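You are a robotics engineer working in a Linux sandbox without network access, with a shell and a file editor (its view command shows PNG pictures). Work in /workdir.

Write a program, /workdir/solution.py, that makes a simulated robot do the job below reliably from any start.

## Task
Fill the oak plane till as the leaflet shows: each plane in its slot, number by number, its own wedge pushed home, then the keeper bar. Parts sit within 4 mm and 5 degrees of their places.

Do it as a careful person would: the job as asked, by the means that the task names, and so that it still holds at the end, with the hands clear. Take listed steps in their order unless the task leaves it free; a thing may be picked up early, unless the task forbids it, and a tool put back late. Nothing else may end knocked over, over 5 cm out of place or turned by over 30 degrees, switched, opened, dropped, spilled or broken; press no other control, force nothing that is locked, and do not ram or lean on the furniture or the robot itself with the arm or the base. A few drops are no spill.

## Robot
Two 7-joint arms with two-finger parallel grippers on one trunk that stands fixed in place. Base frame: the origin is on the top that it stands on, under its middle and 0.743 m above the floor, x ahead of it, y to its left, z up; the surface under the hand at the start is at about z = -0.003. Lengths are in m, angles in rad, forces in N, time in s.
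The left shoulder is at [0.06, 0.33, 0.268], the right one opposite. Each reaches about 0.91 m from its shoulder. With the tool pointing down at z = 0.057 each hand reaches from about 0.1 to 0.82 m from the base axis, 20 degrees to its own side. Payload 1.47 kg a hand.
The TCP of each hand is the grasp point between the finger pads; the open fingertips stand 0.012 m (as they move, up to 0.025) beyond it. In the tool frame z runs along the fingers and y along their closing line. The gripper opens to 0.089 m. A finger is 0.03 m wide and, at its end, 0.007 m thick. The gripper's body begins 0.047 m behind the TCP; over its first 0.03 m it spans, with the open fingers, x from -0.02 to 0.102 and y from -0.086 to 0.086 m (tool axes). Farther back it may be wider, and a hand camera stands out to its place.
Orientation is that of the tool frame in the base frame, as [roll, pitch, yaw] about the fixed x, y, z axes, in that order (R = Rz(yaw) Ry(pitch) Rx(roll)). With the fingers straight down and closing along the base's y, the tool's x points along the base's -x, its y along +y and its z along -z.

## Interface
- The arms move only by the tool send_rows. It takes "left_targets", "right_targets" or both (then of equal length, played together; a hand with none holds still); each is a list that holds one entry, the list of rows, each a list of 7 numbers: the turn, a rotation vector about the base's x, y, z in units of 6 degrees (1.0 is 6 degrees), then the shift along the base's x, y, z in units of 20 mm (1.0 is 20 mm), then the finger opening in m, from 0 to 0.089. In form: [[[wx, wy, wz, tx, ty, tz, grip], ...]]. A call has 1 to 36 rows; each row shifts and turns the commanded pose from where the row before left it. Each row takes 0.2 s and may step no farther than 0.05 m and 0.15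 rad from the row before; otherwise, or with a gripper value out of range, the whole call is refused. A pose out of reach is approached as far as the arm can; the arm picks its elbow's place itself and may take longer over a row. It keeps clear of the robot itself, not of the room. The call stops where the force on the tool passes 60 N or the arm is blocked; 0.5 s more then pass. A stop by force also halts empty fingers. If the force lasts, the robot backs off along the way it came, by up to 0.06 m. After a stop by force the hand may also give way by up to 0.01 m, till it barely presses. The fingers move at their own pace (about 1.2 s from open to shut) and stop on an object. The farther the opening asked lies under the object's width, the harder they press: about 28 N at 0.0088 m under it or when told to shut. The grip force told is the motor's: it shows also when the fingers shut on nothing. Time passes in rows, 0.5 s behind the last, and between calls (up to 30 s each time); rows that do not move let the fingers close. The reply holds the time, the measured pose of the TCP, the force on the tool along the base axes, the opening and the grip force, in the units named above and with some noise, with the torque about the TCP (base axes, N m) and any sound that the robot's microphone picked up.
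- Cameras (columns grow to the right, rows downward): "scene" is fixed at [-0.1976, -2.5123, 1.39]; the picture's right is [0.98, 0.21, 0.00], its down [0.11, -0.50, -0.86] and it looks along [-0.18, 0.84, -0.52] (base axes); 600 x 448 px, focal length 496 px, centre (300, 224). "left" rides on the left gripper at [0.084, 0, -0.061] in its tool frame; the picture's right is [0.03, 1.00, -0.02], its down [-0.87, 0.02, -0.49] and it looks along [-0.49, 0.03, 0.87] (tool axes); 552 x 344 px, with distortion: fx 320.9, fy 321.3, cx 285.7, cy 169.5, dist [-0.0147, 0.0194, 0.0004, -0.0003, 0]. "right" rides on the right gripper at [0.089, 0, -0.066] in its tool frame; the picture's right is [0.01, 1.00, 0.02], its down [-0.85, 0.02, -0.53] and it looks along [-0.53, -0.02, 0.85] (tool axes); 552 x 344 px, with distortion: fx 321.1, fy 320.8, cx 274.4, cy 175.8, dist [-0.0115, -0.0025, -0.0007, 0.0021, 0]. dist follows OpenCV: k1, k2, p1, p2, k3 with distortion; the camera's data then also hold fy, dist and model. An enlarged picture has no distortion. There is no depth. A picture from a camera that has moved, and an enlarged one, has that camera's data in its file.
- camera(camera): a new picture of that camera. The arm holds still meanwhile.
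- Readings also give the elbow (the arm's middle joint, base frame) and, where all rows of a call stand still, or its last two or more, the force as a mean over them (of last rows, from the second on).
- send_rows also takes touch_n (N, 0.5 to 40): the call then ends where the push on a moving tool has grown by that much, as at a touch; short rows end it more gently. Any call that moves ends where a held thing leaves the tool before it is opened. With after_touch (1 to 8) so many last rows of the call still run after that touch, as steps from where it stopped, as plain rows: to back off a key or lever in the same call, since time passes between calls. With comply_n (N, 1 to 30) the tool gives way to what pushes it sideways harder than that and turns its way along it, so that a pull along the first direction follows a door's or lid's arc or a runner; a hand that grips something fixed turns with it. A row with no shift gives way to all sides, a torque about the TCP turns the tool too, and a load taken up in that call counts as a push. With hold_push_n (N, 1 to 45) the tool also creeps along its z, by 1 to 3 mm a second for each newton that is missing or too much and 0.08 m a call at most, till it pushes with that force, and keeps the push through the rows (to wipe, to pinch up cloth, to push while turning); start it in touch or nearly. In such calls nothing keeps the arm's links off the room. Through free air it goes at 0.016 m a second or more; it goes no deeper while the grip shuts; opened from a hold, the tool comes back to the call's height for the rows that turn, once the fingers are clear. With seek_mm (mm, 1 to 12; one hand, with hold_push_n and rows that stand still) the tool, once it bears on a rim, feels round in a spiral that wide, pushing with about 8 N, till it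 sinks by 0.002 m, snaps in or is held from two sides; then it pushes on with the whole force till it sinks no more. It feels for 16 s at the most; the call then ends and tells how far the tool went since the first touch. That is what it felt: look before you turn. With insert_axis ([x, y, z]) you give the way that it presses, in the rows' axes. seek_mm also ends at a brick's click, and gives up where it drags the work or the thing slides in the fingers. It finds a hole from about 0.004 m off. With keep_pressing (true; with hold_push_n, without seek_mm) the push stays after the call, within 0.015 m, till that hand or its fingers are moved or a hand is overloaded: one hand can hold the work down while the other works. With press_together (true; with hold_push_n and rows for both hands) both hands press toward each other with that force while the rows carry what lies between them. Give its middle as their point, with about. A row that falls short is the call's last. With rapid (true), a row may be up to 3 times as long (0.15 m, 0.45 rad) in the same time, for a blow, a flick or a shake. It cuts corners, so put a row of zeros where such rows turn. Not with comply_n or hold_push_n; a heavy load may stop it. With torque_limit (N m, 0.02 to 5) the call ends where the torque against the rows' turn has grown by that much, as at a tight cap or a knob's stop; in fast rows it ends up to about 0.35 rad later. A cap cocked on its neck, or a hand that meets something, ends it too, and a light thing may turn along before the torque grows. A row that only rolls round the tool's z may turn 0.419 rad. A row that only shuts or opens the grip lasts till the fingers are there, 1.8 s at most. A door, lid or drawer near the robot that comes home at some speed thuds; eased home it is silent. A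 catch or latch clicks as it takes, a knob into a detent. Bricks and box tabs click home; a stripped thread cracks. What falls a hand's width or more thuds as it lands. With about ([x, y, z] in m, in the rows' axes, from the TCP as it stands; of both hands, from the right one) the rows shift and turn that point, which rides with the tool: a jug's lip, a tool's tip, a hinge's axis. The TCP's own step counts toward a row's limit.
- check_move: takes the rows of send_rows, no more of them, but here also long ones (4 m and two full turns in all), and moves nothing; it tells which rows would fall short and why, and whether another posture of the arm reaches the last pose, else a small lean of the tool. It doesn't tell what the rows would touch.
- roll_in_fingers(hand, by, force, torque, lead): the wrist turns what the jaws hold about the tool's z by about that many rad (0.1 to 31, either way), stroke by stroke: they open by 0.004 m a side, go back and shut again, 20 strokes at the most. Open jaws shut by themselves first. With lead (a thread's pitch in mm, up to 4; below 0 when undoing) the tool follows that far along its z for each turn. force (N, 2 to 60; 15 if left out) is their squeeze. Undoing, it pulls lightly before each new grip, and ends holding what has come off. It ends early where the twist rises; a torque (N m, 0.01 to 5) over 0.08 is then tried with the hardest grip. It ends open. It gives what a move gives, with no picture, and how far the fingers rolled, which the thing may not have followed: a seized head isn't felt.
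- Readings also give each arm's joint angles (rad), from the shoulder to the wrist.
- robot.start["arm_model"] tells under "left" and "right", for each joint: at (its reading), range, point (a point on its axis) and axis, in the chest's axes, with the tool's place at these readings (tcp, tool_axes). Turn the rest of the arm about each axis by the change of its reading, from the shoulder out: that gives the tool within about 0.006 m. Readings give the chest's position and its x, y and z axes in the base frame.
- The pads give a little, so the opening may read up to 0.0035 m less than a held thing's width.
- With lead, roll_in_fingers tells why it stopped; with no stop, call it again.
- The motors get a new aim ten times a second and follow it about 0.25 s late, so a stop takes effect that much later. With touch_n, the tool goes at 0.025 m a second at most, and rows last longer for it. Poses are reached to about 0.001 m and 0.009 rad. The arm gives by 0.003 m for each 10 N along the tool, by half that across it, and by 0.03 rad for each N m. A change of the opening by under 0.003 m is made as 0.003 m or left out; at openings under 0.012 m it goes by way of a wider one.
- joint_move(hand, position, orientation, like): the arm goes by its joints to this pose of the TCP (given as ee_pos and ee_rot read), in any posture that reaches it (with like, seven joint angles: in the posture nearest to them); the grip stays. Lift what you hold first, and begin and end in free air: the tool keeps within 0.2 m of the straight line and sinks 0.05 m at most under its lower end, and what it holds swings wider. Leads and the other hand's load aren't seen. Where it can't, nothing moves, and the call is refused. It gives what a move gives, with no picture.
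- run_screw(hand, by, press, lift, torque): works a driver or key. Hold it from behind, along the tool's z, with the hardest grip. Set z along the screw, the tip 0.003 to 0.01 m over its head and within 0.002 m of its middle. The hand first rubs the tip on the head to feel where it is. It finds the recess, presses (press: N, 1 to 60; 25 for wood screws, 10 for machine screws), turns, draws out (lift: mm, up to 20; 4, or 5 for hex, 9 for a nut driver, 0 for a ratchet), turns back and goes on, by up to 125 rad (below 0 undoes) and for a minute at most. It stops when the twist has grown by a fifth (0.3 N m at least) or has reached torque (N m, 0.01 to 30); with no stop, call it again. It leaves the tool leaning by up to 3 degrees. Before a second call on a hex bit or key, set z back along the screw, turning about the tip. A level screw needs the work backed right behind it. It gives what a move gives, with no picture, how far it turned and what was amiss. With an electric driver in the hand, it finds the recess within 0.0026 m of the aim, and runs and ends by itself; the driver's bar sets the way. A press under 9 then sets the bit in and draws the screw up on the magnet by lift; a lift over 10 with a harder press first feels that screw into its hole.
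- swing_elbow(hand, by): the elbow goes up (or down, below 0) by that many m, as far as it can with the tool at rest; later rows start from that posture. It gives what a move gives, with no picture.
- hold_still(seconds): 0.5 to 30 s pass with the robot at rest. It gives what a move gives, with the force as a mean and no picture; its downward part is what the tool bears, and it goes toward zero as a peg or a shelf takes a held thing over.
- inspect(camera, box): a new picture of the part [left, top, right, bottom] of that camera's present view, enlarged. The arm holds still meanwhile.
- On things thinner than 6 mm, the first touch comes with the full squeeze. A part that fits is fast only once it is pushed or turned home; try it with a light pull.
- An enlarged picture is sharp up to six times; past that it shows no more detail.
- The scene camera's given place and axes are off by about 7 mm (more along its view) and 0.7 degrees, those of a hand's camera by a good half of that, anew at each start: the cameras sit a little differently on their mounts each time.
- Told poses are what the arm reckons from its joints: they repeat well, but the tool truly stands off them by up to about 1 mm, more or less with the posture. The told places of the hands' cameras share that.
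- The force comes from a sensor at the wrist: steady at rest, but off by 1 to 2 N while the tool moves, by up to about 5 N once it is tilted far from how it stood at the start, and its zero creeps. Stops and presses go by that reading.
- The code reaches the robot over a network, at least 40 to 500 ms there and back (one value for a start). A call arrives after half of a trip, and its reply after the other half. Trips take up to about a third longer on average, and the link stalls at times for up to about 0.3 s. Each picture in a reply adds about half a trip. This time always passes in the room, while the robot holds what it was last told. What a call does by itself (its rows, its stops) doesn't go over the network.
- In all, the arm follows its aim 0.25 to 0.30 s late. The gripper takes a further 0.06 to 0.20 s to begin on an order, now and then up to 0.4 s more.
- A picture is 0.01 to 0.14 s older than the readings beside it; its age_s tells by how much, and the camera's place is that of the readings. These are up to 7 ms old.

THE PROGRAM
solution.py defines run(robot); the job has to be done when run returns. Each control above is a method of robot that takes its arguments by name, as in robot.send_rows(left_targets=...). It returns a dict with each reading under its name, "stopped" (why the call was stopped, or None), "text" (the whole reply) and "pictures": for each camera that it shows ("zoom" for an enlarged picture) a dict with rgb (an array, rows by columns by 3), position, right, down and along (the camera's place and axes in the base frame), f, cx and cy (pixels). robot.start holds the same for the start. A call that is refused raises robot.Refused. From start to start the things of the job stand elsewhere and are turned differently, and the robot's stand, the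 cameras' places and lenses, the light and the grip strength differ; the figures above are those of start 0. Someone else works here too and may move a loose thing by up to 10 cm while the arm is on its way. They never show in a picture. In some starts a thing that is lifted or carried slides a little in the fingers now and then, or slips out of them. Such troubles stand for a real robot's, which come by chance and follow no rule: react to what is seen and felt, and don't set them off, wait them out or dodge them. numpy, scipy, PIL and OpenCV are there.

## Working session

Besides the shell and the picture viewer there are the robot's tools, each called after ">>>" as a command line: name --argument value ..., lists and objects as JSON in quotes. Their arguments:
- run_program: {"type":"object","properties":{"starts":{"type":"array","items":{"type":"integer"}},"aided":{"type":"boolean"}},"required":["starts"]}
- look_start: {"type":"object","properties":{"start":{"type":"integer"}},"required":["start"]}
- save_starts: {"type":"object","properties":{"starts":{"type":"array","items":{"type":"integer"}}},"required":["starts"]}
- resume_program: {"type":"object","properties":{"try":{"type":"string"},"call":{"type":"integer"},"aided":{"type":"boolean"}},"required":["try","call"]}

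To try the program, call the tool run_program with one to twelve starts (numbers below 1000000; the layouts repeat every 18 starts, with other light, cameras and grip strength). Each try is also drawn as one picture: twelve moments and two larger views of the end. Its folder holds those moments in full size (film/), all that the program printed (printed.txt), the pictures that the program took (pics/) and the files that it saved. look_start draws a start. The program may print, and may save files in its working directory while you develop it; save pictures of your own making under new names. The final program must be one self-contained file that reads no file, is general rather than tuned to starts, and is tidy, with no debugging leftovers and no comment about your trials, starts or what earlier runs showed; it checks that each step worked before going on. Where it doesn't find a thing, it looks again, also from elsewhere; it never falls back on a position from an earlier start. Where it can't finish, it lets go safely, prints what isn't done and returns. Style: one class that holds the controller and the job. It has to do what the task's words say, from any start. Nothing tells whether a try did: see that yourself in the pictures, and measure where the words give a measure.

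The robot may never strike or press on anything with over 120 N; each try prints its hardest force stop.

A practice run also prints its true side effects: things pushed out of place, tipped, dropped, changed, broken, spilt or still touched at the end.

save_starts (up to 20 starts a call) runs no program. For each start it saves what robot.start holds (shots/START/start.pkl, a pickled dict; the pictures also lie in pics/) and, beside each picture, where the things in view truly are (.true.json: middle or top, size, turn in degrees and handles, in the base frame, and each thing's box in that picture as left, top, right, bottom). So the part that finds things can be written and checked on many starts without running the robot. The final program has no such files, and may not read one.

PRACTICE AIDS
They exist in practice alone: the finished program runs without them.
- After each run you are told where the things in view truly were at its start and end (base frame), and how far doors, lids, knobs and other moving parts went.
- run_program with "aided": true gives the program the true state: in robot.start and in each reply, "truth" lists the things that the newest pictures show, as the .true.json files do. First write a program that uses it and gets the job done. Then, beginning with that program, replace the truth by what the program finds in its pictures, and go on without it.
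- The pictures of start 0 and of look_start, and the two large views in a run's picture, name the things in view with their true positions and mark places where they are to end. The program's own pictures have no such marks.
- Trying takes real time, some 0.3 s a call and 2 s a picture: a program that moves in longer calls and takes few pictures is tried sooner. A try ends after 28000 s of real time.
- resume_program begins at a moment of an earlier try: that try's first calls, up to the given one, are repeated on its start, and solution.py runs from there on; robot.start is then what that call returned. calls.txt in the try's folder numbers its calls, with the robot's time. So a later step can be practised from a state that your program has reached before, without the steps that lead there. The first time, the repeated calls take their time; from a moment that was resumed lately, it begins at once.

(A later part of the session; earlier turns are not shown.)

```bash
cd /workdir && cat src/c_*.py
```

```text
# ---------------------------------------------------------------- the robot and its job

class TillFiller:
    """Controls both arms and does the job. A step that fails raises RuntimeError and is tried anew."""

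    def __init__(self, robot):
        self.robot = robot
        self.readings = robot.start
        self.chest = np.array(robot.start["chest position"])
        self.arms = {hand: Record(**{key: np.array(value) for key, value in robot.start["arm_model"][hand].items()})
                     for hand in HANDS}
        self.mounts = {hand: inverse(self.tool(hand)) @ told_pose(robot.start["pictures"][hand]) for hand in HANDS}
        self.camera_errors = {hand: np.eye(4) for hand in HANDS}
        self.openings = {hand: WIDE_OPEN for hand in HANDS}
        self.aims = {hand: self.tool(hand) for hand in HANDS}
        self.held = {hand: None for hand in HANDS}
        self.parked = {hand: False for hand in HANDS}
        self.shunned = {hand: [] for hand in HANDS}
        self.supposed = {}
        self.top, self.walls = -0.003, []
        self.first_views, self.finger_views, self.mat_views = [], [], []
        self.till = self.new_thing("oak", "till", till_shape)
        self.leaflet = self.new_thing("paper", "leaflet", leaflet_shape)
        self.planes = [self.new_thing(colour, "plane", plane_shape, i) for i, colour in enumerate(COLOURS)]
        self.wedges = [self.new_thing(colour, "wedge", wedge_shape, i) for i, colour in enumerate(COLOURS)]
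        self.keeper = self.new_thing("oak", "keeper", keeper_shape)
        self.parts = self.planes + self.wedges + [self.keeper]
        self.things = self.parts + [self.till, self.leaflet]
        self.set_scale(1.0)

    @staticmethod
    def new_thing(colour, kind, drawing, index=None):
        return Record(name=f"{colour} {kind}", kind=kind, index=index, colour=colour,
                      draw=drawing if index is None else partial(drawing, index),
                      pose=None, near=None, in_hand=None, done=False, tight=False, tried=[])

    def set_scale(self, scale):
        self.scale, self.unit = scale, scale * MM
        for thing in self.things:
            thing.shape = thing.draw(scale)

    # ------------------------------------------------------------ readings and kinematics

    def tool(self, hand):
        rotation = Rotation.from_euler("xyz", self.readings[f"{hand}_ee_rot"])
        return frame(self.readings[f"{hand}_ee_pos"], rotation.as_matrix())

    def joints(self, hand):
        return np.array(self.readings[f"{hand}_joint angles"])

    def force(self, hand):
        return np.array(self.readings.get(f"{hand}_mean force", self.readings[f"{hand}_contact_force"]))

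    def gap(self, hand):
        return self.readings[f"{hand}_gripper_width"]

    def chain(self, hand, joints):
        """The tool's pose, and a point on each joint's axis and its direction."""
        arm, pose, points, axes = self.arms[hand], frame(self.chest), [], []
        for point, axis, angle in zip(arm.point, arm.axis, joints - arm.at):
            points.append(apply(pose, point))
            axes.append(pose[:3, :3] @ axis)
            rotation = turn(axis * angle)
            pose = pose @ frame(point - rotation @ point, rotation)
        return pose @ frame(arm.tcp, arm.tool_axes.T), np.array(points), np.array(axes)

    def track(self, hand, joints, poses, moving=np.ones(7)):
        """The joint angles with which the arm would follow the poses, or None."""
        angles = []
        for goal in poses:
            for _ in range(8):
                pose, points, axes = self.chain(hand, joints)
                error = np.r_[goal[:3, 3] - pose[:3, 3], 0.3 * turn_of(goal[:3, :3] @ pose[:3, :3].T)]
                if norm(error) < 0.3 * MM:
                    break
                jacobian = np.vstack([np.cross(axes, pose[:3, 3] - points).T, 0.3 * axes.T]) * moving
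                joints = joints + jacobian.T @ np.linalg.solve(jacobian @ jacobian.T + 1e-4 * np.eye(6), error)
            else:
                return None
            angles.append(joints)
        return np.array(angles)

    def posture(self, hand, goal):
        """The joint angles that reach a pose with the elbow up, or None."""
        arm = self.arms[hand]
        wrist = apply(goal, [0, 0, -0.25]) - arm.point[0]
        joints = np.array([np.sign(arm.axis[0, 2]) * np.arctan2(wrist[1], wrist[0]), 0, 0, 2, 0, np.pi - 2, 0])
        spin = lean_and_yaw(goal)[1] - lean_and_yaw(self.chain(hand, joints)[0])[1]
        joints[6] = -np.sign(arm.axis[6] @ arm.tool_axes[2]) * spin
        way = between(self.chain(hand, joints)[0], goal, 0.15, angle=0.5)
        angles = self.track(hand, joints, way, moving=np.arange(7) != 2)
        return None if angles is None else wrap(angles[-1])

    # ------------------------------------------------------------ planning

    def body(self, hand, opening, load=None, in_hand=None):
        """Spheres in the tool frame for a hand and what it carries."""
        spheres = hand_spheres(opening, self.mounts[hand])
        if load is None:
            return spheres
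        return np.vstack([spheres, as_spheres(apply(in_hand, load.shape.points))])

    def present_body(self, hand):
        load = self.held[hand]
        return self.body(hand, max(self.gap(hand), self.openings[hand]), load, load and load.in_hand)

    def room(self, spheres, ignored=(), wall_margin=WALL_MARGIN):
        """How far each sphere in the base frame is from the top, the walls and the things, up to 0.1 m."""
        centres, radii = spheres[..., :3], spheres[..., 3]
        free = np.minimum(0.1, centres[..., 2] - radii - self.top + 3 * MM)
        for wall in self.walls:
            free = np.minimum(free, centres @ wall[:3] - wall[3] - radii - wall_margin)
        for thing in self.things:
            if thing.pose is None or any(thing is other for other in ignored):
                continue
            local = apply(inverse(self.pose_of(thing)), centres)
            distance = norm((abs(local - thing.shape.middle) - thing.shape.size / 2).clip(0, None))
            near = distance - radii < 0.03
            distance[near] = clearance(local[near], thing.shape.solids)
            free = np.minimum(free, distance - radii)
        return free

    @contextmanager
    def supposing(self, hand, joints):
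        """Lets the other arm's moves be planned as if this one stood at these joint angles."""
        self.supposed = {hand: joints}
        try:
            yield
        finally:
            self.supposed = {}

    def own_room(self, hand, poses, places, body):
        """How far the forearm, the hand and its load stay from the robot's columns, mast and other arm."""
        other = other_hand(hand)
        fixed = [(*self.arms[side].point[0, :2], z, 0.068) for side in HANDS for z in np.arange(0, 0.3, 0.04)]
        fixed += [(*MAST, z, 0.06) for z in np.arange(0, 0.8, 0.05)]
        other_pose, other_places, _ = self.chain(other, self.supposed.get(other, self.joints(other)))
        spheres = np.vstack([fixed, arm_spheres(other_pose[None], other_places[None], (0.125, 0.075, 0.06))[0]])
        coarse = body[(body[:, 3] > 0) | (np.arange(len(body)) % 7 == 0)]
        moving = np.hstack([arm_spheres(poses, places)[:, UPPER_ARM_SPHERES:], carried(poses, coarse)])[:, :, None]
        return (norm(moving[..., :3] - spheres[:, :3]) - moving[..., 3] - spheres[:, 3]).min((1, 2))

    def leg(self, hand, angles, body, ignored, curve=None):
        """A stretch of a move through these joint angles with the room it has; None if the arm can't."""
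        if angles is None:
            return None
        poses, places, _ = map(np.array, zip(*(self.chain(hand, joints) for joints in angles)))
        limits = self.arms[hand].range
        slack = np.minimum(angles - limits[:, 0], limits[:, 1] - angles).min(1)
        apart = self.own_room(hand, poses, places, body)
        if slack[-1] < 0.04 or slack.min() < 0 or apart.min() < min(0, apart[0] - 5 * MM):
            return None
        if any(close(pose, poses[-1], 15, 8) for pose in self.shunned[hand]):
            return None
        ignored = [*ignored, self.held[hand]]
        room = np.minimum(self.room(carried(poses, body), ignored).min(1),
                          self.room(arm_spheres(poses, places)[:, :-HAND_SPHERES], ignored).min(1))
        return Record(goal=poses[-1], joints=angles[-1], apart=apart[-1], room=room, curve=curve)

    def stance(self, hand, pose, body, ignored=()):
        """The arm holding its tool at a pose, as a leg; None if it can't do so without touching anything."""
        joints = self.posture(hand, pose)
        if (joints is None or joints[3] < LEAST_ELBOW_BEND or abs(joints[4]) > MOST_FOREARM_TWIST
                or joints[5] < LEAST_WRIST_BEND):
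            return None
        leg = self.leg(hand, joints[None], body, ignored)
        return leg if leg and leg.room[0] > 0 and leg.apart > 5 * MM else None

    def line(self, hand, joints, goal, body, ignored=(), **curve):
        """A leg on which the tool follows a line to the goal."""
        angles = self.track(hand, joints, between(self.chain(hand, joints)[0], goal, 0.015, **curve))
        return self.leg(hand, angles, body, ignored, curve)

    def swing(self, hand, joints, last, body, ignored):
        """A leg on which the joints turn evenly to the last angles."""
        count = int(abs((last - joints) * [4, 4, 3, 4, 2, 2, 1]).max() / 0.15) + 2
        return self.leg(hand, np.linspace(joints, last, count), body, ignored)

    def crossings(self, hand, joints, goal, body, load):
        """Ways across to the goal, each a list of legs: by the joints with an empty hand, else level."""
        last = self.posture(hand, goal)
        if last is None:
            return
        if not load:
            yield [self.swing(hand, joints, last, body, [])]
        short_way = wrap(lean_and_yaw(goal)[1] - lean_and_yaw(self.chain(hand, joints)[0])[1])
        for bow, spin in itertools.product((0, -0.07, -0.14, 0.07), (short_way, short_way - np.copysign(2 * np.pi, short_way))):
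            yield [self.line(hand, joints, goal, body, [load], bow=bow, spin=spin)]
        hub = self.posture(hand, frame([0.33, 0.6 * self.arms[hand].point[0, 1], goal[2, 3]], pointing(np.pi)))
        stops = [joints, np.r_[hub[:6], joints[6]], np.r_[hub[:6], last[6]], last]
        yield [self.swing(hand, a, b, body, [load]) for a, b in zip(stops, stops[1:])]

    def route(self, hand, joints, goal, body, load=None):
        """Legs that lead from these joint angles to the goal, if possible up, across and down; or None."""
        start, there = self.chain(hand, joints)[0], self.stance(hand, goal, body, [load])
        if not there or there.room[0] < 2 * MM:
            return None
        lowest = min((body[:, :3] @ pose[2, :3] - body[:, 3]).min() for pose in (start, goal))
        height = max(start[2, 3], self.top + 0.1 - lowest if norm((goal - start)[:2, 3]) > 0.05 else 0)
        heights = np.unique(np.minimum(height + np.array([0, 0.025, 0.05, 0.08, 0.12, 0.18]), CEILING))
        for outward, cramped, height in itertools.product((0, 0.1), (False, True), heights):
            rise = self.line(hand, joints, moved(raised(start, height), [outward, 0, 0]), body, [load])
            if not rise or rise.room.min() < min(0.012, rise.room[0] - MM):
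                continue
            for legs in filter(all, self.crossings(hand, rise.joints, raised(goal, height), body, load)):
                wanted = min(0.02, legs[0].room[0] - MM, legs[-1].room[-1] - MM)
                if wanted < 0.02 and not cramped:
                    break
                if min(leg.room.min() for leg in legs) >= wanted:
                    descent = self.line(hand, legs[-1].joints, goal, body, [load])
                    if descent and descent.room.min() >= min(0.012, there.room[0] - MM):
                        return [rise, *legs, descent]
        direct = None if load else self.swing(hand, joints, there.joints, body, [])
        return [direct] if direct and direct.room.min() > 0.025 else None

    # ------------------------------------------------------------ moving

    def rows(self, hand, poses):
        poses = [self.aims[hand], *poses]
        return [np.r_[turn_of(b[:3, :3] @ a[:3, :3].T) / (6 * DEG), (b - a)[:3, 3] / 0.02, self.openings[hand]].tolist()
                for a, b in zip(poses, poses[1:])]

    def note(self, hand, reply, aim):
        """Keeps the readings, and the commanded pose, which the arm meets only to about a millimetre."""
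        self.readings = reply
        miss = inverse(aim) @ self.tool(hand)
        shift, spin = (error * max(0.2, 1 - play / (norm(error) + 1e-9))
                       for error, play in ((miss[:3, 3], 1.2 * MM), (turn_of(miss), 0.01)))
        self.aims[hand] = self.tool(hand) if reply["stopped"] else aim @ frame(shift, turn(spin))
        self.parked[hand] = False
        load = self.held[hand]
        if load and (self.gap(hand) < 3 * MM or "left the tool" in (reply["stopped"] or "")):
            self.forget(load)
            self.held[hand] = None
            raise RuntimeError(f"the {load.name} slipped out of the {hand} hand")
        return reply["stopped"]

    def send(self, hand, poses, **options):
        """Moves the tool through the poses, a row each. Tells why it was stopped, if it was."""
        for part in np.array_split(poses, -(-len(poses) // 36)):
            reply = self.robot.send_rows(**{f"{hand}_targets": [self.rows(hand, part)]}, **options)
            if self.note(hand, reply, part[-1]):
                break
        return self.readings["stopped"]

    def glide(self, hand, goal, step=0.012, **options):
        """A straight move. Tells why it was stopped, if it was."""
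        return self.send(hand, between(self.aims[hand], goal, step)[1:], **options)

    def move(self, hand, goal, rest=0):
        """A straight move through free air, and so many rows at rest."""
        poses = [*between(self.aims[hand], goal, 0.012)[1:], *[goal] * rest]
        if self.send(hand, poses) or not close(self.tool(hand), goal, 6, 3):
            raise RuntimeError(f"the {hand} arm didn't get there: {self.readings['stopped'] or 'it fell short'}")

    def swing_to(self, hand, leg):
        with suppress(self.robot.Refused):
            reply = self.robot.joint_move(
                hand=hand, position=leg.goal[:3, 3].tolist(), like=leg.joints.tolist(),
                orientation=Rotation.from_matrix(leg.goal[:3, :3]).as_euler("xyz").tolist())
            return self.note(hand, reply, leg.goal)
        return None

    def follow(self, hand, legs):
        """Goes along the legs and tells whether the arm got there. A goal that it declines is shunned."""
        for leg in legs:
            if close(self.aims[hand], leg.goal, 2, 1) and abs(leg.joints - self.joints(hand)).max() < 0.2:
                continue
            if leg.curve is None:
                stopped = self.swing_to(hand, leg)
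            else:
                step = 0.04 if leg.room.min() > 0.015 else 0.015
                stopped = self.send(hand, between(self.aims[hand], leg.goal, step, eased=True, **leg.curve)[1:])
            if stopped or not close(self.tool(hand), leg.goal, 6, 3):
                self.shunned[hand].append(leg.goal)
                if stopped:
                    raise RuntimeError(f"the {hand} arm didn't get there: {stopped}")
                return False
        return True

    def go(self, hand, goal):
        """Goes to a pose if it can be reached freely, and tells whether it was."""
        legs = self.route(hand, self.joints(hand), goal, self.present_body(hand), self.held[hand])
        return legs is not None and self.follow(hand, legs)

    def travel(self, hand, goals):
        """Goes to the first of these poses that can be reached freely."""
        if not any(self.go(hand, goal) for goal in goals):
            raise RuntimeError(f"the {hand} arm has no free way")

    def set_fingers(self, hand, opening):
        if self.openings[hand] != opening:
            self.openings[hand] = float(np.clip(opening, 0, WIDE_OPEN))
            self.send(hand, [self.aims[hand]])

    def parking(self, hand):
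        side = self.arms[hand].point[0, 1]
        return [frame([0.27, side * out, 0.48], pointing(-np.sign(side) * 100 * DEG)) for out in (1.5, 1.3, 1.1, 0.9)]

    def park(self, hand):
        """Takes a hand up and out of the way."""
        if not self.parked[hand]:
            self.travel(hand, self.parking(hand))
            self.parked[hand] = True
```

```bash
cd /workdir && cat src/d_*.py src/e_*.py
```

```text
    # ------------------------------------------------------------ measuring

    def eye(self, hand):
        return self.tool(hand) @ self.mounts[hand] @ self.camera_errors[hand]

    def camera_of(self, view):
        return view.told @ self.camera_errors[view.hand]

    def shoot(self, hand, around=None, margin=0.012):
        """A picture from a hand's camera, enlarged to the points around, if any are given."""
        if around is None:
            picture = self.robot.camera(camera=hand)["pictures"][hand]
        else:
            lens = self.robot.start["pictures"][hand]
            size = np.array(lens["rgb"].shape[1::-1])
            points = apply(inverse(self.eye(hand)), around)
            low, high = (((points[:, :2] + side) / points[:, 2:].clip(0.01) * lens["f"] + (lens["cx"], lens["cy"]))
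                         for side in (-margin, margin))
            low = low.min(0).clip(0, size - 60)
            frame_box = np.r_[low, high.max(0).clip(low + 60, size)].astype(int).tolist()
            picture = self.robot.inspect(camera=hand, box=frame_box)["pictures"]["zoom"]
        return self.view_of(hand, picture)

    def view_of(self, hand, picture):
        tool = told_pose(picture) @ inverse(self.mounts[hand])
        other = other_hand(hand)
        return make_view(picture, hand=hand, fingers=[(tool, self.gap(hand)), (self.tool(other), self.gap(other))])

    def vantage(self, hand, point, distance, yaw, tilt):
        """The tool pose from which the camera sees a point, tilted from straight down along yaw."""
        mount = self.mounts[hand]
        rotation = pointing(yaw, tilt + 5 * DEG - np.arctan2(-mount[0, 2], mount[2, 2]))
        return frame(point - distance * pointing(yaw, tilt)[:, 2] - rotation @ mount[:3, 3], rotation)

    def aim_camera(self, hand, point, distance, yaw, tilt):
        """Aims an empty hand's camera at a point, about from that distance and these angles (degrees)."""
        ways = itertools.product((0, 0.06, 0.12), (0, 20, -20, 40, -40, 65, -65, 90, -90, 180), (0, -12, 12, -25, 25))
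        ways = sorted(ways, key=lambda way: way[0] / 0.05 + min(abs(way[1]) / 20, 3.5) + abs(way[2]) / 10)
        self.travel(hand, (self.vantage(hand, point, distance + farther, (yaw + aside) * DEG, (tilt + lower) * DEG)
                           for farther, aside, lower in ways))
        self.set_fingers(hand, WIDE_OPEN)

    def look_at(self, hand, point, distance, yaw, tilt):
        self.park(other_hand(hand))
        self.aim_camera(hand, point, distance, yaw, tilt)

    def nearest_hand(self, point):
        return "left" if point[1] > 0.11 else "right"

    def pose_of(self, thing):
        """A thing's pose, be it at rest or in a hand."""
        for hand in HANDS:
            if self.held[hand] is thing:
                return self.tool(hand) @ thing.in_hand
        return thing.pose

    def middle_of(self, thing):
        return apply(self.pose_of(thing), thing.shape.middle)

    def outline_of(self, thing):
        return apply(self.pose_of(thing), thing.shape.points)

    def forget(self, thing):
        """Drops a pose that no longer holds, and keeps only where to begin looking."""
        if thing is self.till or thing.done:
            self.till.near = self.middle_of(self.till)
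        elif thing.pose is not None:
            thing.near, thing.pose = self.middle_of(thing), None

    def move_till(self, pose):
        """Takes a new pose of the till, along with all that sits in it."""
        change = pose @ inverse(self.till.pose)
        for thing in self.things:
            if thing.done or thing is self.till:
                thing.pose = change @ thing.pose

    def screens(self, view, target=None):
        """The solids that may hide the target in a view, with their poses in the camera's frame."""
        to_camera = inverse(self.camera_of(view))
        screens = [(finger_solids(opening), to_camera @ tool) for tool, opening in view.fingers]
        for thing in self.things:
            if thing is not target and thing.pose is not None:
                pose = to_camera @ self.pose_of(thing)
                if in_picture(view, project(view, apply(pose, thing.shape.points))).any():
                    screens.append((thing.shape.solids, pose))
        return screens

    def fit(self, thing, guess, views, spread, pivot=None, searches=1, reaches=(4, 2.5, 1.5, 1)):
        """Fits a thing's pose to views, the till's along with the planes that sit in it.

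        The spread (mm, degrees) is in the axes of the pivot.
        """
        pivot = level(apply(guess, thing.shape.middle), heading(guess)) if pivot is None else pivot
        members = [(thing, guess)] + [(plane, guess @ inverse(thing.pose) @ plane.pose)
                                      for plane in self.planes if plane.done and thing is self.till]
        setups = [(view, member.shape, inverse(self.camera_of(view)) @ pivot, inverse(pivot) @ pose,
                   self.screens(view, member)) for view in views for member, pose in members]

        def place(change):
            motion = nudge(change)
            return [(view, shape, seen @ motion @ local, screens) for view, shape, seen, local, screens in setups]

        change = align(place, np.array(spread) * np.repeat([MM, DEG], 3), reaches, searches)
        share, amount = support(place(change))
        return Record(pose=pivot @ nudge(change) @ inverse(pivot) @ guess, share=share, amount=amount)

    def measure(self, thing, views, spread):
        """Takes a resting thing's pose anew from views, which have to show it about where it was."""
        found = self.fit(thing, thing.pose, views, spread)
        if found.share < SURE:
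            farther = self.fit(thing, thing.pose, views, np.multiply(spread, (4, 4, 1, 1, 1, 3)), searches=2)
            found = farther if farther.share > found.share + 0.05 else found
        if found.share < SEEN[thing.kind]:
            self.forget(thing)
            raise RuntimeError(f"the {thing.name} isn't where it was")
        if thing is self.till:
            self.move_till(found.pose)
        thing.pose = found.pose

    def register(self, view, thing):
        """Corrects a view's camera so that it shows a thing exactly where that is taken to be."""
        found = self.fit(thing, thing.pose, [view], (0.8, 0.8, 0.5, 0.1, 0.1, 0.2), searches=0, reaches=(2, 1.2, 0.7))
        view.told = thing.pose @ inverse(found.pose) @ view.told

    def measure_in_hand(self, hand, views):
        """Finds how a part sits in the fingers, between which it may slide and pitch."""
        part, tool, best = self.held[hand], self.tool(hand), None
        for play, pitch in ((2, 0), (6, 0), (12, 0), (12, 25), (12, -25)):
            guess = tool @ frame(rotation=turn([0, pitch * DEG, 0])) @ part.in_hand
            found = self.fit(part, guess, views, (play, 0.8, play, 0.3, play, 0.3), tool, 1 + play // 4, (2, 1.2, 0.7))
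            if best is None or found.share > best.share + 0.03:
                best = found
            if best.share > SURE and play > 2:
                break
        if best.share < SEEN[part.kind]:
            raise RuntimeError(f"the {part.name} has shifted too far in the fingers")
        part.in_hand = inverse(tool) @ best.pose

    def calibrate_on_fingers(self, hand):
        """Finds where a camera truly sits from pictures of the fingertips, and returns these."""
        half = self.gap(hand) / 2
        views = [self.shoot(hand, apply(self.tool(hand), [[0.008, y, 0.002]]), 0.028) for y in (half, -half)]
        fingers = finger_shape(self.gap(hand))

        def place(start, shift=0):
            return [(view, fingers, inverse(self.mounts[hand] @ frame(start + shift)), []) for view in views]

        starts = np.array(list(itertools.product((-6, 0, 6), (-6, 0, 6), (-18, -9, 0, 9, 18)))) * MM
        shifts = [start + align(partial(place, start), [0.003] * 3, (2, 1, 0.6, 0.4), searches=1) for start in starts]
        self.camera_errors[hand] = frame(max(shifts, key=lambda shift: support(place(shift), 0.3)[0]))
        return views

    def calibrate_on_till(self, finger_views, till_views):
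        """Finds the cameras' errors, the common scale and the height of the top, all at once."""
        fingers = finger_shape(self.gap("left"))
        screens = [self.screens(view, self.till) for view in till_views]

        def unpack(change):
            errors, tills = {}, {}
            for hand, own in zip(HANDS, change[2:].reshape(2, 10)):
                errors[hand] = self.camera_errors[hand] @ nudge(own)
                tills[hand] = self.till.pose @ level(own[6:9] + change[0] * UP, own[9])
            return errors, tills, 1 + change[1]

        def place(change):
            errors, tills, growth = unpack(change)
            placed = [(view, fingers, inverse(self.mounts[view.hand] @ errors[view.hand]), []) for view in finger_views]
            for view, hiding in zip(till_views, screens):
                pose = inverse(view.told @ errors[view.hand]) @ tills[view.hand] @ np.diag([growth] * 3 + [1])
                placed.append((view, self.till.shape, pose, hiding))
            return placed

        spread = [0.005, 0.03] + 2 * ([0.001] * 3 + [0.005] * 3 + [0.003, 0.003, 0.0001, 0.01])
        change = align(place, spread, (6, 4, 3, 2, 1.5, 1))
        self.camera_errors, tills, growth = unpack(change)
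        self.top += change[0]
        self.till.pose = tills["left"]
        self.set_scale(self.scale * growth)
        return support(place(change)[len(finger_views):])[0]

    # ------------------------------------------------------------ finding

    def seen_at(self, view, points, screens):
        """The colours that a view shows at points of the base frame, and which of them it sees."""
        local = apply(inverse(self.camera_of(view)), points)
        seen = unobstructed(view, local.reshape(-1, 3), screens).reshape(points.shape[:-1])
        return sample(view.image, project(view, local)), seen

    def find_wall(self, views, bearings):
        """The upright plane over the line where the green mat ends, in one of these directions."""
        along, out = np.meshgrid(np.arange(-0.7, 0.7, 0.02), np.arange(0.4, 1.0, 0.002), indexing="ij")
        screens, best = [self.screens(view, self.till) for view in views], (-1, None)
        for bearing in bearings:
            pose = level([0, 0, self.top], bearing)
            points, score = apply(pose, np.dstack([out, along, 0 * out])), 0
            for view, hiding in zip(views, screens):
                colours, seen = self.seen_at(view, points, hiding)
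                seen = cv2.erode(seen.astype(np.uint8), np.ones((1, 15))) > 0
                green = np.where(seen, cv2.blur(greenness(colours), (11, 1)), np.nan)
                beyond = np.fmax.accumulate(green[:, ::-1], axis=1)[:, ::-1]
                score += np.nansum((green[:, :-12] - beyond[:, 12:]).clip(-0.1, 0.1), axis=0)
            if score.max() > best[0]:
                best = (score.max(), -np.r_[pose[:3, 0], out[0, score.argmax() + 6]])
        return best[1]

    def bare(self, points):
        """Whether some picture has shown green mat under each of these points."""
        points, likeness = np.c_[points[:, :2], np.full(len(points), self.top)], np.zeros(len(points))
        for view in self.mat_views:
            pixels = project(view, apply(inverse(self.camera_of(view)), points))
            likeness = np.maximum(likeness, view.likeness["mat"][cells(view, pixels)] * in_picture(view, pixels))
        return (likeness > 0.4).all()

    def mask(self, view, target):
        """Marks as free the pixels that show neither the fingers nor, roughly, another known thing."""
        view.free = np.ones(view.image.shape[:2], np.float32)
        to_camera = inverse(self.camera_of(view))
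        tool, opening = view.fingers[0]
        bodies = [apply(tool, edges[:, 0]) for edges, _ in finger_boxes(opening)]
        bodies += [apply(self.pose_of(thing), thing.shape.lines[:, 0]) for thing in self.parts + [self.leaflet]
                   if thing is not target and thing.pose is not None]
        for points in bodies:
            outline = cv2.convexHull(project(view, apply(to_camera, points)).clip(-5000, 5000).astype(np.int32))
            cv2.fillConvexPoly(view.free, outline, 0)
        view.free[[0, -1]] = view.free[:, [0, -1]] = 0

    def possible(self, thing, poses):
        """The poses in which a thing is within reach and clear of the walls, the robot and other things."""
        if thing is self.leaflet:
            poses = poses[(poses[:, 0, 0] > 0) & (norm(poses[:, :3, 3] - self.till.pose[:3, 3]) < 0.35)]
        points = carried(poses, as_spheres(thing.shape.core[:8]))
        columns = [self.arms[hand].point[0, :2] for hand in HANDS] + [MAST]
        clear = (self.room(points, [thing], -OVERHANG) > -3 * MM) & (norm(points[..., None, :2] - columns).min(2) > 0.07)
        above = (poses[:, 2, :3] @ thing.shape.lines[:, 0].T).min(1) + poses[:, 2, 3] > self.top - 5 * MM
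        return poses[above & (clear & (points[..., 0] > 0) & (points[..., 0] < REACH)).all(1)]

    def vote(self, votes, thing, poses, views, doubt):
        """The share of the votes that each pose gets in all views; doubt counts against little evidence."""
        got, due = np.hstack([sum(votes(view, inverse(self.camera_of(view)) @ some, thing) for view in views)
                              for some in np.array_split(poses, len(poses) // 2000 + 1)])
        return got / (due + doubt)

    def best_voted(self, thing, poses, views, count):
        """The possible poses that agree best with the colours and edges of the views, best first."""
        poses = self.possible(thing, poses[self.vote(tint_votes, thing, poses, views, 3) > 0.25])
        scores = 0.5 * self.vote(tint_votes, thing, poses, views, 3) + self.vote(edge_votes, thing, poses, views, 15)
        return poses[np.argsort(-scores)[:count]]

    def candidates(self, thing, views, rests, spread):
        """Fitted poses at which the thing may rest in the views, each with a score, best first."""
        step, poses, fits = max(thing.shape.size) / 40, [], []
        for view in views:
            self.mask(view, thing)
            for rest in rests:
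                own = poses_on_lines(view, self.camera_of(view), thing.shape, rest, step)
                poses.append(self.best_voted(thing, own, [view], (100 + 200 // len(rests)) * (len(own) // 15000 + 1)))
        poses = self.best_voted(thing, np.vstack(poses), views, 1000)
        while len(poses) and len(fits) < 5:
            fits.append(self.rate(thing, poses[0], views, spread))
            poses = poses[norm(carried(poses - poses[0], as_spheres(thing.shape.core[:8]))).max(1) > 0.012]
        return sorted(fits, key=lambda found: -found.score)

    def rate(self, thing, guess, views, spread):
        """Fits a thing to the views that show it, and scores the fit by its edges and colour."""
        views = [view for view in views if self.vote(tint_votes, thing, guess[None], [view], 1)[0] > 0]
        found = self.fit(thing, guess, views, spread, searches=1 + bool(spread[3]), reaches=(3, 2, 1.5))
        found.tint = self.vote(tint_votes, thing, found.pose[None], views, 3)[0] if views else 0
        found.thing, found.score = thing, found.share * found.amount / (found.amount + 8) + 0.5 * found.tint
        return found

    def best_find(self, thing, views, rests, spread=STANDING.spread, needed=FOUND):
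        """The best pose for a thing in the views, or None."""
        fits = [found for found in self.candidates(thing, views, rests, spread)
                if found.score > needed and len(self.possible(thing, found.pose[None]))]
        return fits[0] if fits else None

    def rests(self, part, lie):
        """A part's poses over the origin for these ways of lying."""
        faces = [turn([0, pitch * DEG, 0]) @ turn([roll * DEG, 0, 0]) for roll in lie.rolls for pitch in lie.pitches
                 if part.kind != "keeper" or -90 < roll <= 90]
        return [frame((self.top + height * self.unit - (part.shape.points @ face[2]).min()) * UP, face)
                for face in faces for height in lie.heights]

    def find_lying(self, part, views, lie):
        return self.best_find(part, views, self.rests(part, lie), lie.spread)

    def find_parts(self, parts, views, lie):
        """Finds parts in the views, the clearest first, so that none takes another's place."""
        for part in parts:
            self.forget(part)
        finds = [self.find_lying(part, views, lie) for part in parts]
        while any(finds):
            *finds, found = sorted(filter(None, finds), key=lambda found: found.score)
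            if len(self.possible(found.thing, found.pose[None])):
                found.thing.pose = found.pose
            else:
                finds.append(self.find_lying(found.thing, views, lie))

    def find_fallen(self, part, views):
        """Finds a part that may lie on any face or lean on something."""
        self.forget(part)
        found = self.find_lying(part, views, FALLEN)
        if not found or found.share < 0.75:
            loosened = found and self.rate(part, found.pose, views, LEANING.spread)
            for other in filter(None, (loosened, self.find_lying(part, views, LEANING))):
                found = other if not found or other.score > found.score + 0.04 else found
        part.pose = found.pose if found else None

    def search_view(self, point, distance, yaw, tilt):
        hand = self.nearest_hand(point)
        self.look_at(hand, point, distance, yaw, tilt)
        view = prepare_search(self.shoot(hand))
        self.mat_views = self.mat_views[:7] + self.mat_views[7:][-12:] + [view]
        return view

    def overview(self, attempt):
        """Pictures of the whole top from high above; each attempt looks from other places."""
        x, wall = 0.35 + 0.06 * ((attempt + 1) % 3 - 1), self.walls[0]
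        ys = np.linspace(-0.41, (wall[3] + 0.17 - x * wall[0]) / wall[1], 7)
        return [self.search_view(np.array([x, y, self.top]), 0.43, -90, 4 * (attempt % 4))
                for y in [*ys[ys <= 0.11][::-1], *ys[ys > 0.11][::-1]]]

    def close_views(self, point):
        """Near pictures of a place on the top, from three sides."""
        return [self.search_view(np.r_[point[:2], self.top + 0.02], 0.3, yaw, tilt)
                for yaw, tilt in ((-90, 25), (-90, -15), (180, 25))]

    def find_loose_parts(self, views):
        """Finds all parts that are still to go in; the small wedges take a second, nearer look."""
        self.find_parts(self.planes + [self.keeper], views, STANDING)
        self.find_parts(self.wedges, views, SHELVED)
        points, near = np.array([self.middle_of(wedge) for wedge in self.wedges if wedge.pose is not None]), []
        while len(points):
            neighbours = norm(points[:, None] - points) < 0.11
            group = neighbours[neighbours.sum(1).argmax()]
            near += self.close_views(points[group].mean(0))
            points = points[~group]
        if near:
            self.find_parts(self.wedges, near, SHELVED)

    def check_neighbours(self, part, views):
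        """Measures the loose parts around a fallen one anew; any that it knocked away is looked for."""
        for other in self.parts:
            if other is not part and other.pose is not None and not other.done:
                if norm((self.outline_of(other) - part.near)[:, :2]).min() < 0.1:
                    try:
                        self.measure(other, views, STANDING.spread)
                    except RuntimeError:
                        self.find_fallen(other, views)

    def find_again(self, part, attempt):
        """Looks for a part in its place if it was near that, around where it was last, then over the whole top."""
        if part.near is not None and norm(part.near - apply(self.places(part)[0], part.shape.middle)) < 0.08:
            hand = HANDS[attempt % 2]
            self.park(other_hand(hand))
            self.watch(hand, part)
            self.inspect_place(hand, part)
        if part.pose is None and part.near is not None:
            views = self.close_views(part.near)
            self.check_neighbours(part, views)
            self.find_fallen(part, views)
        if part.pose is None:
            self.find_fallen(part, self.overview(attempt))
        if part.pose is not None and (part.near is None or norm((self.middle_of(part) - part.near)[:2]) > 0.07):
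            self.find_fallen(part, self.close_views(self.middle_of(part)))
        if part.pose is None:
            raise RuntimeError(f"the {part.name} is nowhere to be seen")

    def check_till(self):
        """Measures the till from both sides, and sees that all that was put in still sits there."""
        views = []
        for hand, yaw in zip(HANDS, (-90, 90)):
            self.look_at(hand, self.middle_of(self.till), 0.42, heading(self.till.pose) / DEG + yaw, 25)
            views.append(self.shoot(hand, self.outline_of(self.till)))
        self.measure(self.till, views, (2, 2, 0.2, 0, 0, 0.7))
        self.till.near = None
        for part in self.parts:
            if part.done and self.fit(part, part.pose, views, (0.5, 0.5, 0.5, 0, 0, 0.2), searches=0).share < 0.45:
                part.done = False
                self.forget(part)

    def search_till(self, attempt):
        """Looks for the till over the whole top: for the last plane in it, if it holds any."""
        views, mark = self.overview(attempt), [self.till, *(plane for plane in self.planes if plane.done)][-1]
        group, rest = [(thing, thing.pose) for thing in self.things if thing.done or thing is self.till], mark.pose
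        for thing, _ in group:
            thing.pose = None
        found = self.best_find(mark, views, [frame(rest[2, 3] * UP)], needed=0.5)
        for thing, pose in group:
            thing.pose = found.pose @ inverse(rest) @ pose if found else pose

    def find_till_again(self, attempt):
        try:
            self.check_till()
        except RuntimeError:
            self.search_till(attempt)
            self.check_till()

    def survey(self, attempt):
        """Finds the walls, the till, the leaflet and the parts, and calibrates the cameras."""
        if not self.walls:
            self.first_views = [prepare_search(self.view_of(hand, self.robot.start["pictures"][hand])) for hand in HANDS]
            self.finger_views = [view for hand in HANDS for view in self.calibrate_on_fingers(hand)]
            self.walls = [self.find_wall(self.first_views, np.arange(78, 103) * DEG)]
        views, ground = self.overview(attempt), frame(self.top * UP)
        sizes = [ground @ np.diag([growth] * 3 + [1]) for growth in np.arange(0.9, 1.12, 0.025) / self.scale]
        till = self.best_find(self.till, views, sizes, needed=0.5)
        if not till:
            raise RuntimeError("the till isn't to be seen")
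        self.set_scale(self.scale * norm(till.pose[:3, 0]))
        self.till.pose = level([*till.pose[:2, 3], self.top], heading(till.pose))
        leaflet = self.best_find(self.leaflet, views + self.first_views, [ground], needed=0.5)
        if not leaflet:
            raise RuntimeError("the till's leaflet isn't to be seen")
        self.leaflet.pose = leaflet.pose
        self.walls = [self.find_wall(views + self.first_views, heading(self.till.pose) + (side + np.arange(-2, 3)) * DEG)
                      for side in (90, 0)]
        till_views = []
        for hand in HANDS:
            for yaw, tilt in ((-90, -10), (-90, 25), (90, 15)):
                self.look_at(hand, self.till.pose[:3, 3], 0.42, yaw, tilt)
                till_views.append(self.shoot(hand, self.outline_of(self.till)))
        if self.calibrate_on_till(self.finger_views, till_views) < 0.4:
            raise RuntimeError("the pictures of the till don't agree")
        self.find_loose_parts(views)
```

```bash
cd /workdir && sed -n 1,330p src/f_*.py
```

```text
    # ------------------------------------------------------------ where parts belong and how to hold them

    def places(self, part):
        """The poses in which a part is where the leaflet shows it."""
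        if part.kind == "plane":
            return [self.till.pose @ frame(self.unit * np.array([SLOT_X, SLOT_Y[part.index], SLOT_FLOOR]))]
        if part.kind == "keeper":
            seat = self.unit * np.array([PIN[0], 0, POST_TOP])
            return [self.till.pose @ level(seat, yaw * DEG) for yaw in (90, -90)]
        mouth = frame(self.unit * np.array([BED_MOUTH, 0, PLANE_HEIGHT]), turn([0, BED_ANGLE, 0]))
        return [self.planes[part.index].pose @ mouth @ frame([self.unit * (HOME_DEPTH - WEDGE_REACH), 0, 0])]

    def place_like(self, part, pose):
        return min(self.places(part), key=lambda place: abs(place - pose).sum())

    def way_in(self, part):
        """The shift that takes a part from just outside its place into it."""
        if part.kind == "wedge":
            return self.places(part)[0][:3, 0] * (HOME_DEPTH + 5) * self.unit
        return -UP * 30 * self.unit

    def short_of(self, part):
        """How far a part still is from its place, along its way in."""
        way = self.way_in(part)
        return (apply(self.places(part)[0], part.shape.middle) - self.middle_of(part)) @ way / norm(way)

    def is_in(self, part, short=2.5 * MM):
        """Whether a part is in its place, or on its way in by no more than short."""
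        way, middle, pose = self.way_in(part), frame(part.shape.middle), self.pose_of(part)
        pushed = moved(pose, way / norm(way) * np.clip(self.short_of(part), -3 * MM, short))
        play = (3, 3.5) if self.short_of(part) < 2.5 * MM else (7, 6)
        return self.short_of(part) < short and close(pushed @ middle, self.place_like(part, pose) @ middle, *play)

    def grips(self, part):
        """Ways to hold a part, best first: the tool's pose in its frame, and how little each is liked.

        The roll tells from which side the tool comes. Only a final grip can put the part in; a loose
        one takes a leaning part by its edges, only to set it down.
        """
        grips, slant = [], round(np.arctan2(part.pose[2, 1], part.pose[2, 2]) / DEG)
        for roll, loose in [(roll, False) for roll in FALLEN.rolls] + [(-slant, True)] * (abs(slant) > 10):
            side = frame(rotation=turn([roll * DEG, 0, 0]))
            points = part.shape.points @ side[:3, :3]
            by = part.kind if part.kind != "wedge" or not roll else "head" if loose or roll == 180 else "blade"
            alongs, depths, leans = GRIPS[by]
            for along, lean, depth, yaw in itertools.product(alongs, leans, depths, (0, np.pi)):
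                across = points[abs(points[:, 0] - along * self.unit) < 16 * MM, 1]
                width = across.max() - across.min()
                lowest = max(points[:, 2].max() - depth * self.unit, points[:, 2].min() + 2.5 * MM)
                tip, sine, cosine = fingertip(width), np.sin(lean * DEG), np.cos(lean * DEG)
                position = [along * self.unit - (tip - 12 * MM) * sine, across.min() + width / 2,
                            lowest + (tip - 3 * MM) * cosine + (13 * abs(sine) + 3) * MM]
                pose = side @ frame(position, turn([0, -lean * DEG, 0]) @ pointing(yaw))
                final = not roll and (part.kind != "wedge" or (along < 10 and lean > 0 and yaw > 0))
                grips.append(Record(pose=pose, entry=pose, width=width, along=along, depth=depth * self.unit, roll=roll, what=(along, lean, depth, round(yaw), roll),
                                    final=final, loose=loose, cost=alongs[along] + depths[depth] + 3 * loose))
        return sorted(grips, key=lambda grip: grip.cost)

    def lies_raised(self, part):
        return self.outline_of(part)[:, 2].min() > self.top + 4 * MM

    def entries(self, part, grip):
        """Ways for the fingers to come round a part for a grip, each with how little it is liked.

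        Beside something tall they may come askew: the part rights itself as they shut. Where no
        mat was seen they may meet the wedges' rest, and they will if the part lies on that.
        """
        pivot = grip.pose @ frame([0, 0, fingertip(grip.width) - grip.depth / 2])
        shelved = self.lies_raised(part)
        for askew in (0, 4, -4, 8, -8):
            entry = pivot @ frame(rotation=turn(askew * DEG * pivot[0, :3])) @ inverse(pivot) @ grip.pose
            grasp, span = part.pose @ entry, grip.width + 4 * MM
            if grasp[2, 2] < -0.6 and abs(grasp[2, 1]) < 0.75:
                spheres = carried(grasp[None], self.body("left", span))[0]
                room, low = self.room(spheres, [part]).min(), spheres[:, 2] < self.top + (REST_TOP - 1) * MM
                risky = room > MM and low.any() and not self.bare(spheres[low])
                if room > MM and not (risky and shelved):
                    cost = max(0, 6 - room / MM) / 2.5 + abs(askew) / 3 + 4 * risky
                    yield Record(pose=entry, opening=min(span + min(1.2 * room, 10 * MM), WIDE_OPEN), cost=cost)
                    if not cost:
                        return

    def free_grips(self, part):
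        """The grips for which the fingers have room where the part lies, with their entry and opening."""
        free = []
        for grip in self.grips(part):
            entry = min(self.entries(part, grip), key=lambda entry: entry.cost, default=None)
            if entry and (grip.along > 30 or not part.tight):
                tries = sum(close(grip.pose, plan.grip.pose, *like) for plan in part.tried for like in ((4, 5), (15, 25)))
                grip.entry, grip.opening, grip.cost = entry.pose, entry.opening, grip.cost + entry.cost + tries
                free.append(grip)
        return free

    def partners(self, part, grip):
        """The grips, a quarter turn nearer to upright, with which the other hand can take a part over."""
        first = carried(grip.pose[None], self.body("right", min(grip.width + 8 * MM, WIDE_OPEN)))[0]
        for other in sorted(self.grips(part), key=lambda other: not other.final):
            if abs(other.roll) == abs(grip.roll) - 90 and not other.loose:
                other.opening = min(other.width + 14 * MM, WIDE_OPEN)
                second = carried(other.pose[None], self.body("right", other.opening))[0]
                if (norm(first[:, None, :3] - second[:, :3]) - first[:, None, 3] - second[:, 3]).min() > 8 * MM:
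                    yield other

    def reachable_place(self, hand, part, grip):
        """A place of the part into which this hand can put it with this grip, and the wrist's angle there."""
        body, found = self.body(hand, grip.width + 6 * MM), []
        for place in self.places(part) if grip.final else ():
            inside, outside = (self.stance(hand, pose @ grip.pose, body, [part])
                               for pose in (place, self.hovering(part, place)))
            if inside and outside:
                found.append(Record(place=place, wrist=inside.joints[6]))
        return min(found, key=lambda option: abs(option.wrist), default=None)

    def hovering(self, part, place):
        """Where a part waits before it goes into a place."""
        return moved(place, HOVER * UP - self.way_in(part))

    def way_on(self, hand, joints, part, grip, target=None):
        """Whether an arm that takes a part can lift it and carry it on: level to its place, else over its own side."""
        loaded = self.body(hand, grip.width, part, inverse(grip.pose))
        lift = self.line(hand, joints, moved(self.chain(hand, joints)[0], LIFT * UP), loaded, [part])
        goal = frame([0.4, 0.8 * self.arms[hand].point[0, 1], self.top + 0.22], pointing(np.pi))
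        if target:
            goal = self.hovering(part, target.place) @ grip.pose
        legs = lift and self.route(hand, lift.joints, goal, loaded, part)
        return legs and not (target and any(leg.curve is None for leg in legs))

    def pick_options(self, hand, part, grips, direct):
        """The grips that a hand can reach and go on with, about best first, each with its cost and the way to it.

        The tool should stand upright at the part's place or, if it is to set the part down, where that lies.
        """
        stand = self.places(part)[0] if direct else part.pose
        for cost, grip in sorted(((grip.cost + norm(lean_and_yaw(stand @ grip.pose)[0]) / (10 * DEG), grip)
                                  for grip in grips), key=lambda pair: pair[0]):
            grasp, body = part.pose @ grip.entry, self.body(hand, grip.opening)
            there = self.stance(hand, grasp, body, [part])
            target = there and direct and self.reachable_place(hand, part, grip)
            if not there or (direct and not target):
                continue
            if grip.roll and not grip.loose and not any(self.partners(part, grip)):
                continue
            with self.supposing(hand, there.joints):
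                hold = next(self.holds_on_rest(other_hand(hand), part), None) if part.tight else None
            if part.tight and not hold:
                continue
            legs = self.route(hand, self.joints(hand), moved(grasp, 0.1 * way_out(grasp)), body)
            last = legs and self.line(hand, legs[-1].joints, grasp, body, [part])
            if last and last.room.min() > 0 and self.way_on(hand, last.joints, part, grip, target):
                twist = abs(target.wrist - there.joints[6]) if direct else 0
                yield Record(hand=hand, grip=grip, legs=legs, cost=cost + 0.3 * twist, hold=hold)

    def plan_pick(self, part):
        """A hand, a grip and the way to it, or None; if possible one with which the part can go straight in."""
        near, grips = self.nearest_hand(self.middle_of(part)), self.free_grips(part)
        dislikes = {hand: (hand != near) + 0.8 * sum(plan.hand == hand for plan in part.tried) for hand in HANDS}
        for direct, hand in sorted(itertools.product((True, False), HANDS), key=lambda way: dislikes[way[1]] - 2 * way[0]):
            suited = [grip for grip in grips if grip.final or not direct]
            if suited:
                self.park(other_hand(hand))
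            options = list(itertools.islice(self.pick_options(hand, part, suited, direct), 3))
            if options:
                return min(options, key=lambda option: option.cost)
        return None

    # ------------------------------------------------------------ picking up and letting go

    def shifts(self, part):
        """Free shifts of a part along the top, short ones first."""
        points = self.outline_of(part)
        least = min(self.room(as_spheres(points), [part]).min(), 0) - 2 * MM
        for distance, quarter in itertools.product((0.04, 0.08, 0.13, 0.2), range(4)):
            for veer in (0, 6, -6):
                way = turn((heading(part.pose) + (90 * quarter + veer) * DEG) * UP)[:, 0]
                path = points + np.linspace(0, distance, 12)[:, None, None] * way
                front = path[-1][points @ way > (points @ way).max() - 5 * MM]
                if self.room(as_spheres(np.vstack(path)), [part]).min() > least and self.bare(front[::5] + 0.01 * way):
                    yield distance * way
                    break

    def strokes(self, part, way):
        """Where the fingers begin to shift a part, their opening, and whether they bear on it or push from behind.

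        Beside something tall the tool leans aside, and the fingertips keep within the part's outline.
        """
        points, middle, across = self.outline_of(part), self.middle_of(part), np.cross(UP, way)
        top = points[points[:, 2] > points[:, 2].max() - 2.5 * MM]
        behind = middle + ((points - middle) @ way).min() * way - 0.01 * way
        behind[2] = points[:, 2].min() + min(0.2 * np.ptp(points[:, 2]), 0.01)
        kinds = [(False, -15)] * int(self.bare(behind[None])) + [(True, 0), (True, 30)] * (not self.lies_raised(part))
        for aside, (bears, ahead), yaw in itertools.product((0, 20, -20, 35, -35), kinds, (0, 180, 90, -90)):
            opening = 0 if bears or aside or yaw % 180 else np.clip(0.7 * np.ptp(points @ across) - 0.025, 0, 0.06)
            rotation = turn(DEG * (ahead * across - aside * way)) @ pointing(np.arctan2(way[1], way[0]) + yaw * DEG)
            tips, side = finger_shape(opening).points @ rotation.T, np.sign(aside) * across
            position = -tips[tips[:, 2] < tips[:, 2].min() + 0.5 * MM].mean(0)
            if bears:
                position += top.mean(0) + 0.25 * np.ptp(top @ way) * way
            else:
                position += behind - ((tips + position) @ way).max() * way
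            position += max((points @ side).min() + 2 * MM - ((tips + position) @ side).min(), 0) * side
            yield frame(position, rotation), opening, bears

    def stroke_for(self, hand, part, shift):
        """The first stroke with which a hand can make a shift without touching anything else, or None."""
        self.park(other_hand(hand))
        for start, opening, bears in self.strokes(part, shift / norm(shift)):
            body = self.body(hand, opening)
            ready = self.stance(hand, start, body, [part])
            along = ready and self.line(hand, ready.joints, moved(start, shift), body, [part])
            if along and along.room.min() > 2 * MM and self.route(hand, self.joints(hand), moved(start, 0.03 * UP), body):
                return start, opening, bears
        return None

    def shove(self, part):
        """Pushes or drags a part that the fingers can't get round to where they can."""
        lying = part.pose
        for shift, hand in itertools.product(list(self.shifts(part)), HANDS):
            stroke = self.stroke_for(hand, part, shift)
            part.pose = moved(lying, shift)
            helps, part.pose = stroke and self.plan_pick(part), lying
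            if not helps:
                continue
            start, opening, bears = stroke
            self.park(other_hand(hand))
            self.set_fingers(hand, opening)
            if self.go(hand, moved(start, 0.03 * UP)):
                touched = self.glide(hand, moved(start, -0.01 * bears * UP), 0.002, touch_n=4)
                if bears and touched:
                    self.glide(hand, moved(self.aims[hand], -14 * GIVE * UP), 0.002)
                if bears == bool(touched):
                    self.glide(hand, moved(self.aims[hand], shift * (1 + 0.01 / norm(shift))), touch_n=12 + 8 * bears)
                    part.pose = moved(lying, shift)
                self.glide(hand, moved(self.aims[hand], 0.05 * UP - 0.005 * shift / norm(shift)))
                self.shunned[hand].append(start)
                if part.pose is not lying:
                    return

    def close_on(self, hand, part, grip):
        """Brings the open fingers round a part from just outside and shuts them; gives the force in free air."""
        grasp = self.pose_of(part) @ grip.entry
        outside = moved(grasp, 0.04 * way_out(grasp))
        play = 3 * MM if part.kind == "wedge" and grip.roll % 180 else MM + 0.01 * grip.width
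        least, most = (5 * MM, grip.width + 4 * MM) if grip.loose else (grip.width - play, grip.width + play)
        self.move(hand, outside, rest=3)
        unloaded = self.force(hand)
        if not self.glide(hand, grasp, touch_n=6) or close(self.tool(hand), grasp, 4, 2):
            self.set_fingers(hand, 0)
            if least < self.gap(hand) + 0.2 * MM < most + 1.5 * MM * any(self.held.values()):
                part.in_hand = inverse(self.tool(hand)) @ grasp @ inverse(grip.pose)
                part.in_hand[1, 3] = inverse(grip.pose)[1, 3]
                self.held = {hand: part, other_hand(hand): None}
                return unloaded
            self.set_fingers(hand, grip.opening)
        self.glide(hand, outside)
        if not any(self.held.values()):
            self.forget(part)
        raise RuntimeError(f"the fingers didn't get round the {part.name}")

    def holds_on_rest(self, hand, wedge):
        """Poses of shut fingers just over a ridge of the rest, beside a wedge that the other hand takes.

        Each comes with the legs that lead to a pose farther out along the fingers.
        """
        pose, body = self.pose_of(wedge), self.body(hand, 0)
        around = np.array(list(itertools.product((-0.008, 0.008), (-0.008, 0.008), (0,))))
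        for ridge, along in itertools.product((1.5, -1.5, 2.5, -2.5, 3.5, -3.5, 0.5, -0.5), (38, 18, 58)):
            tips = apply(pose, np.array([along * self.scale, ridge * GROOVE_PITCH, REST_TOP - GROOVE_FLOOR + 14]) * MM)
            if any(self.bare(point[None]) for point in tips + around):
                continue
            for aside, ahead, yaw in itertools.product((15, 0, 25, 35), (0, 20, -20, 35, -35), (0, 180, 90, -90)):
                lean = turn(-np.sign(ridge) * aside * DEG * pose[:3, 0]) @ turn(ahead * DEG * pose[:3, 1])
                rotation = lean @ pointing(heading(pose) + yaw * DEG)
                over = frame(tips - fingertip(0) * rotation[:, 2], rotation)
                if self.stance(hand, moved(over, -0.005 * UP), body):
                    legs = self.route(hand, self.joints(hand), moved(over, -0.07 * rotation[:, 2]), body)
                    if legs:
                        yield over, legs

    def raise_from_rest(self, hand, down, unloaded):
        """Raises a wedge a little and tells whether it came alone; if it bears its rest's weight, lowers it again."""
        self.move(hand, moved(down, 0.02 * UP), rest=4)
        alone = (unloaded - self.force(hand))[2] < 0.8
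        if not alone:
            self.glide(hand, down, 0.003)
        return alone

    def draw_out(self, hand, hold, unloaded):
        """Pulls steadily at a tight wedge until it gives, while the other hand's shut fingers hold the rest down."""
        other, (over, legs), out = other_hand(hand), hold, moved(self.aims[hand], 0.014 * UP)
        self.set_fingers(other, 0)
        if not self.follow(other, legs):
            return
        if not self.glide(other, over, touch_n=6) and self.glide(other, moved(over, -0.02 * UP), 0.002, touch_n=5):
            self.glide(other, moved(self.aims[other], 25 * GIVE * (over[:3, 2] - UP)), 0.002, touch_n=36)
            self.glide(hand, out, 0.002)
            for _ in range(40):
                if (unloaded - self.force(hand))[2] > 1.5:
                    self.note(hand, self.robot.hold_still(seconds=15), out)
            self.glide(other, moved(self.aims[other], 0.015 * (UP - over[:3, 2])), 0.003)
        self.glide(other, legs[-1].goal)
        self.park(other)

    def pick(self, part):
        """Measures a part from just above, takes it and lifts it; gives the plan that it followed."""
        plan = self.plan_pick(part)
        if not plan:
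            if not part.tight:
                self.shove(part)
            self.forget(part)
            raise RuntimeError(f"there was no room to hold the {part.name}")
        hand = plan.hand
        self.set_fingers(hand, plan.grip.opening)
        if not self.follow(hand, plan.legs):
            raise RuntimeError(f"the {hand} arm can't get at the {part.name}")
        self.measure(part, [self.shoot(hand, self.outline_of(part))], (3, 3, 0.5, 0, 0, 2))
        part.tried.append(plan)
        unloaded, down = self.close_on(hand, part, plan.grip), self.aims[hand]
        if plan.hold:
            self.draw_out(hand, plan.hold, unloaded)
        stuck = part.kind == "wedge" and not self.raise_from_rest(hand, down, unloaded)
        part.tight = stuck and not plan.grip.roll
        if stuck:
            self.let_go(hand)
            raise RuntimeError(f"the {part.name} sticks in its rest")
        self.move(hand, moved(down, LIFT * UP))
        return plan

    def let_go(self, hand):
        """Opens the fingers a little and draws them away from a part that is borne otherwise."""
```

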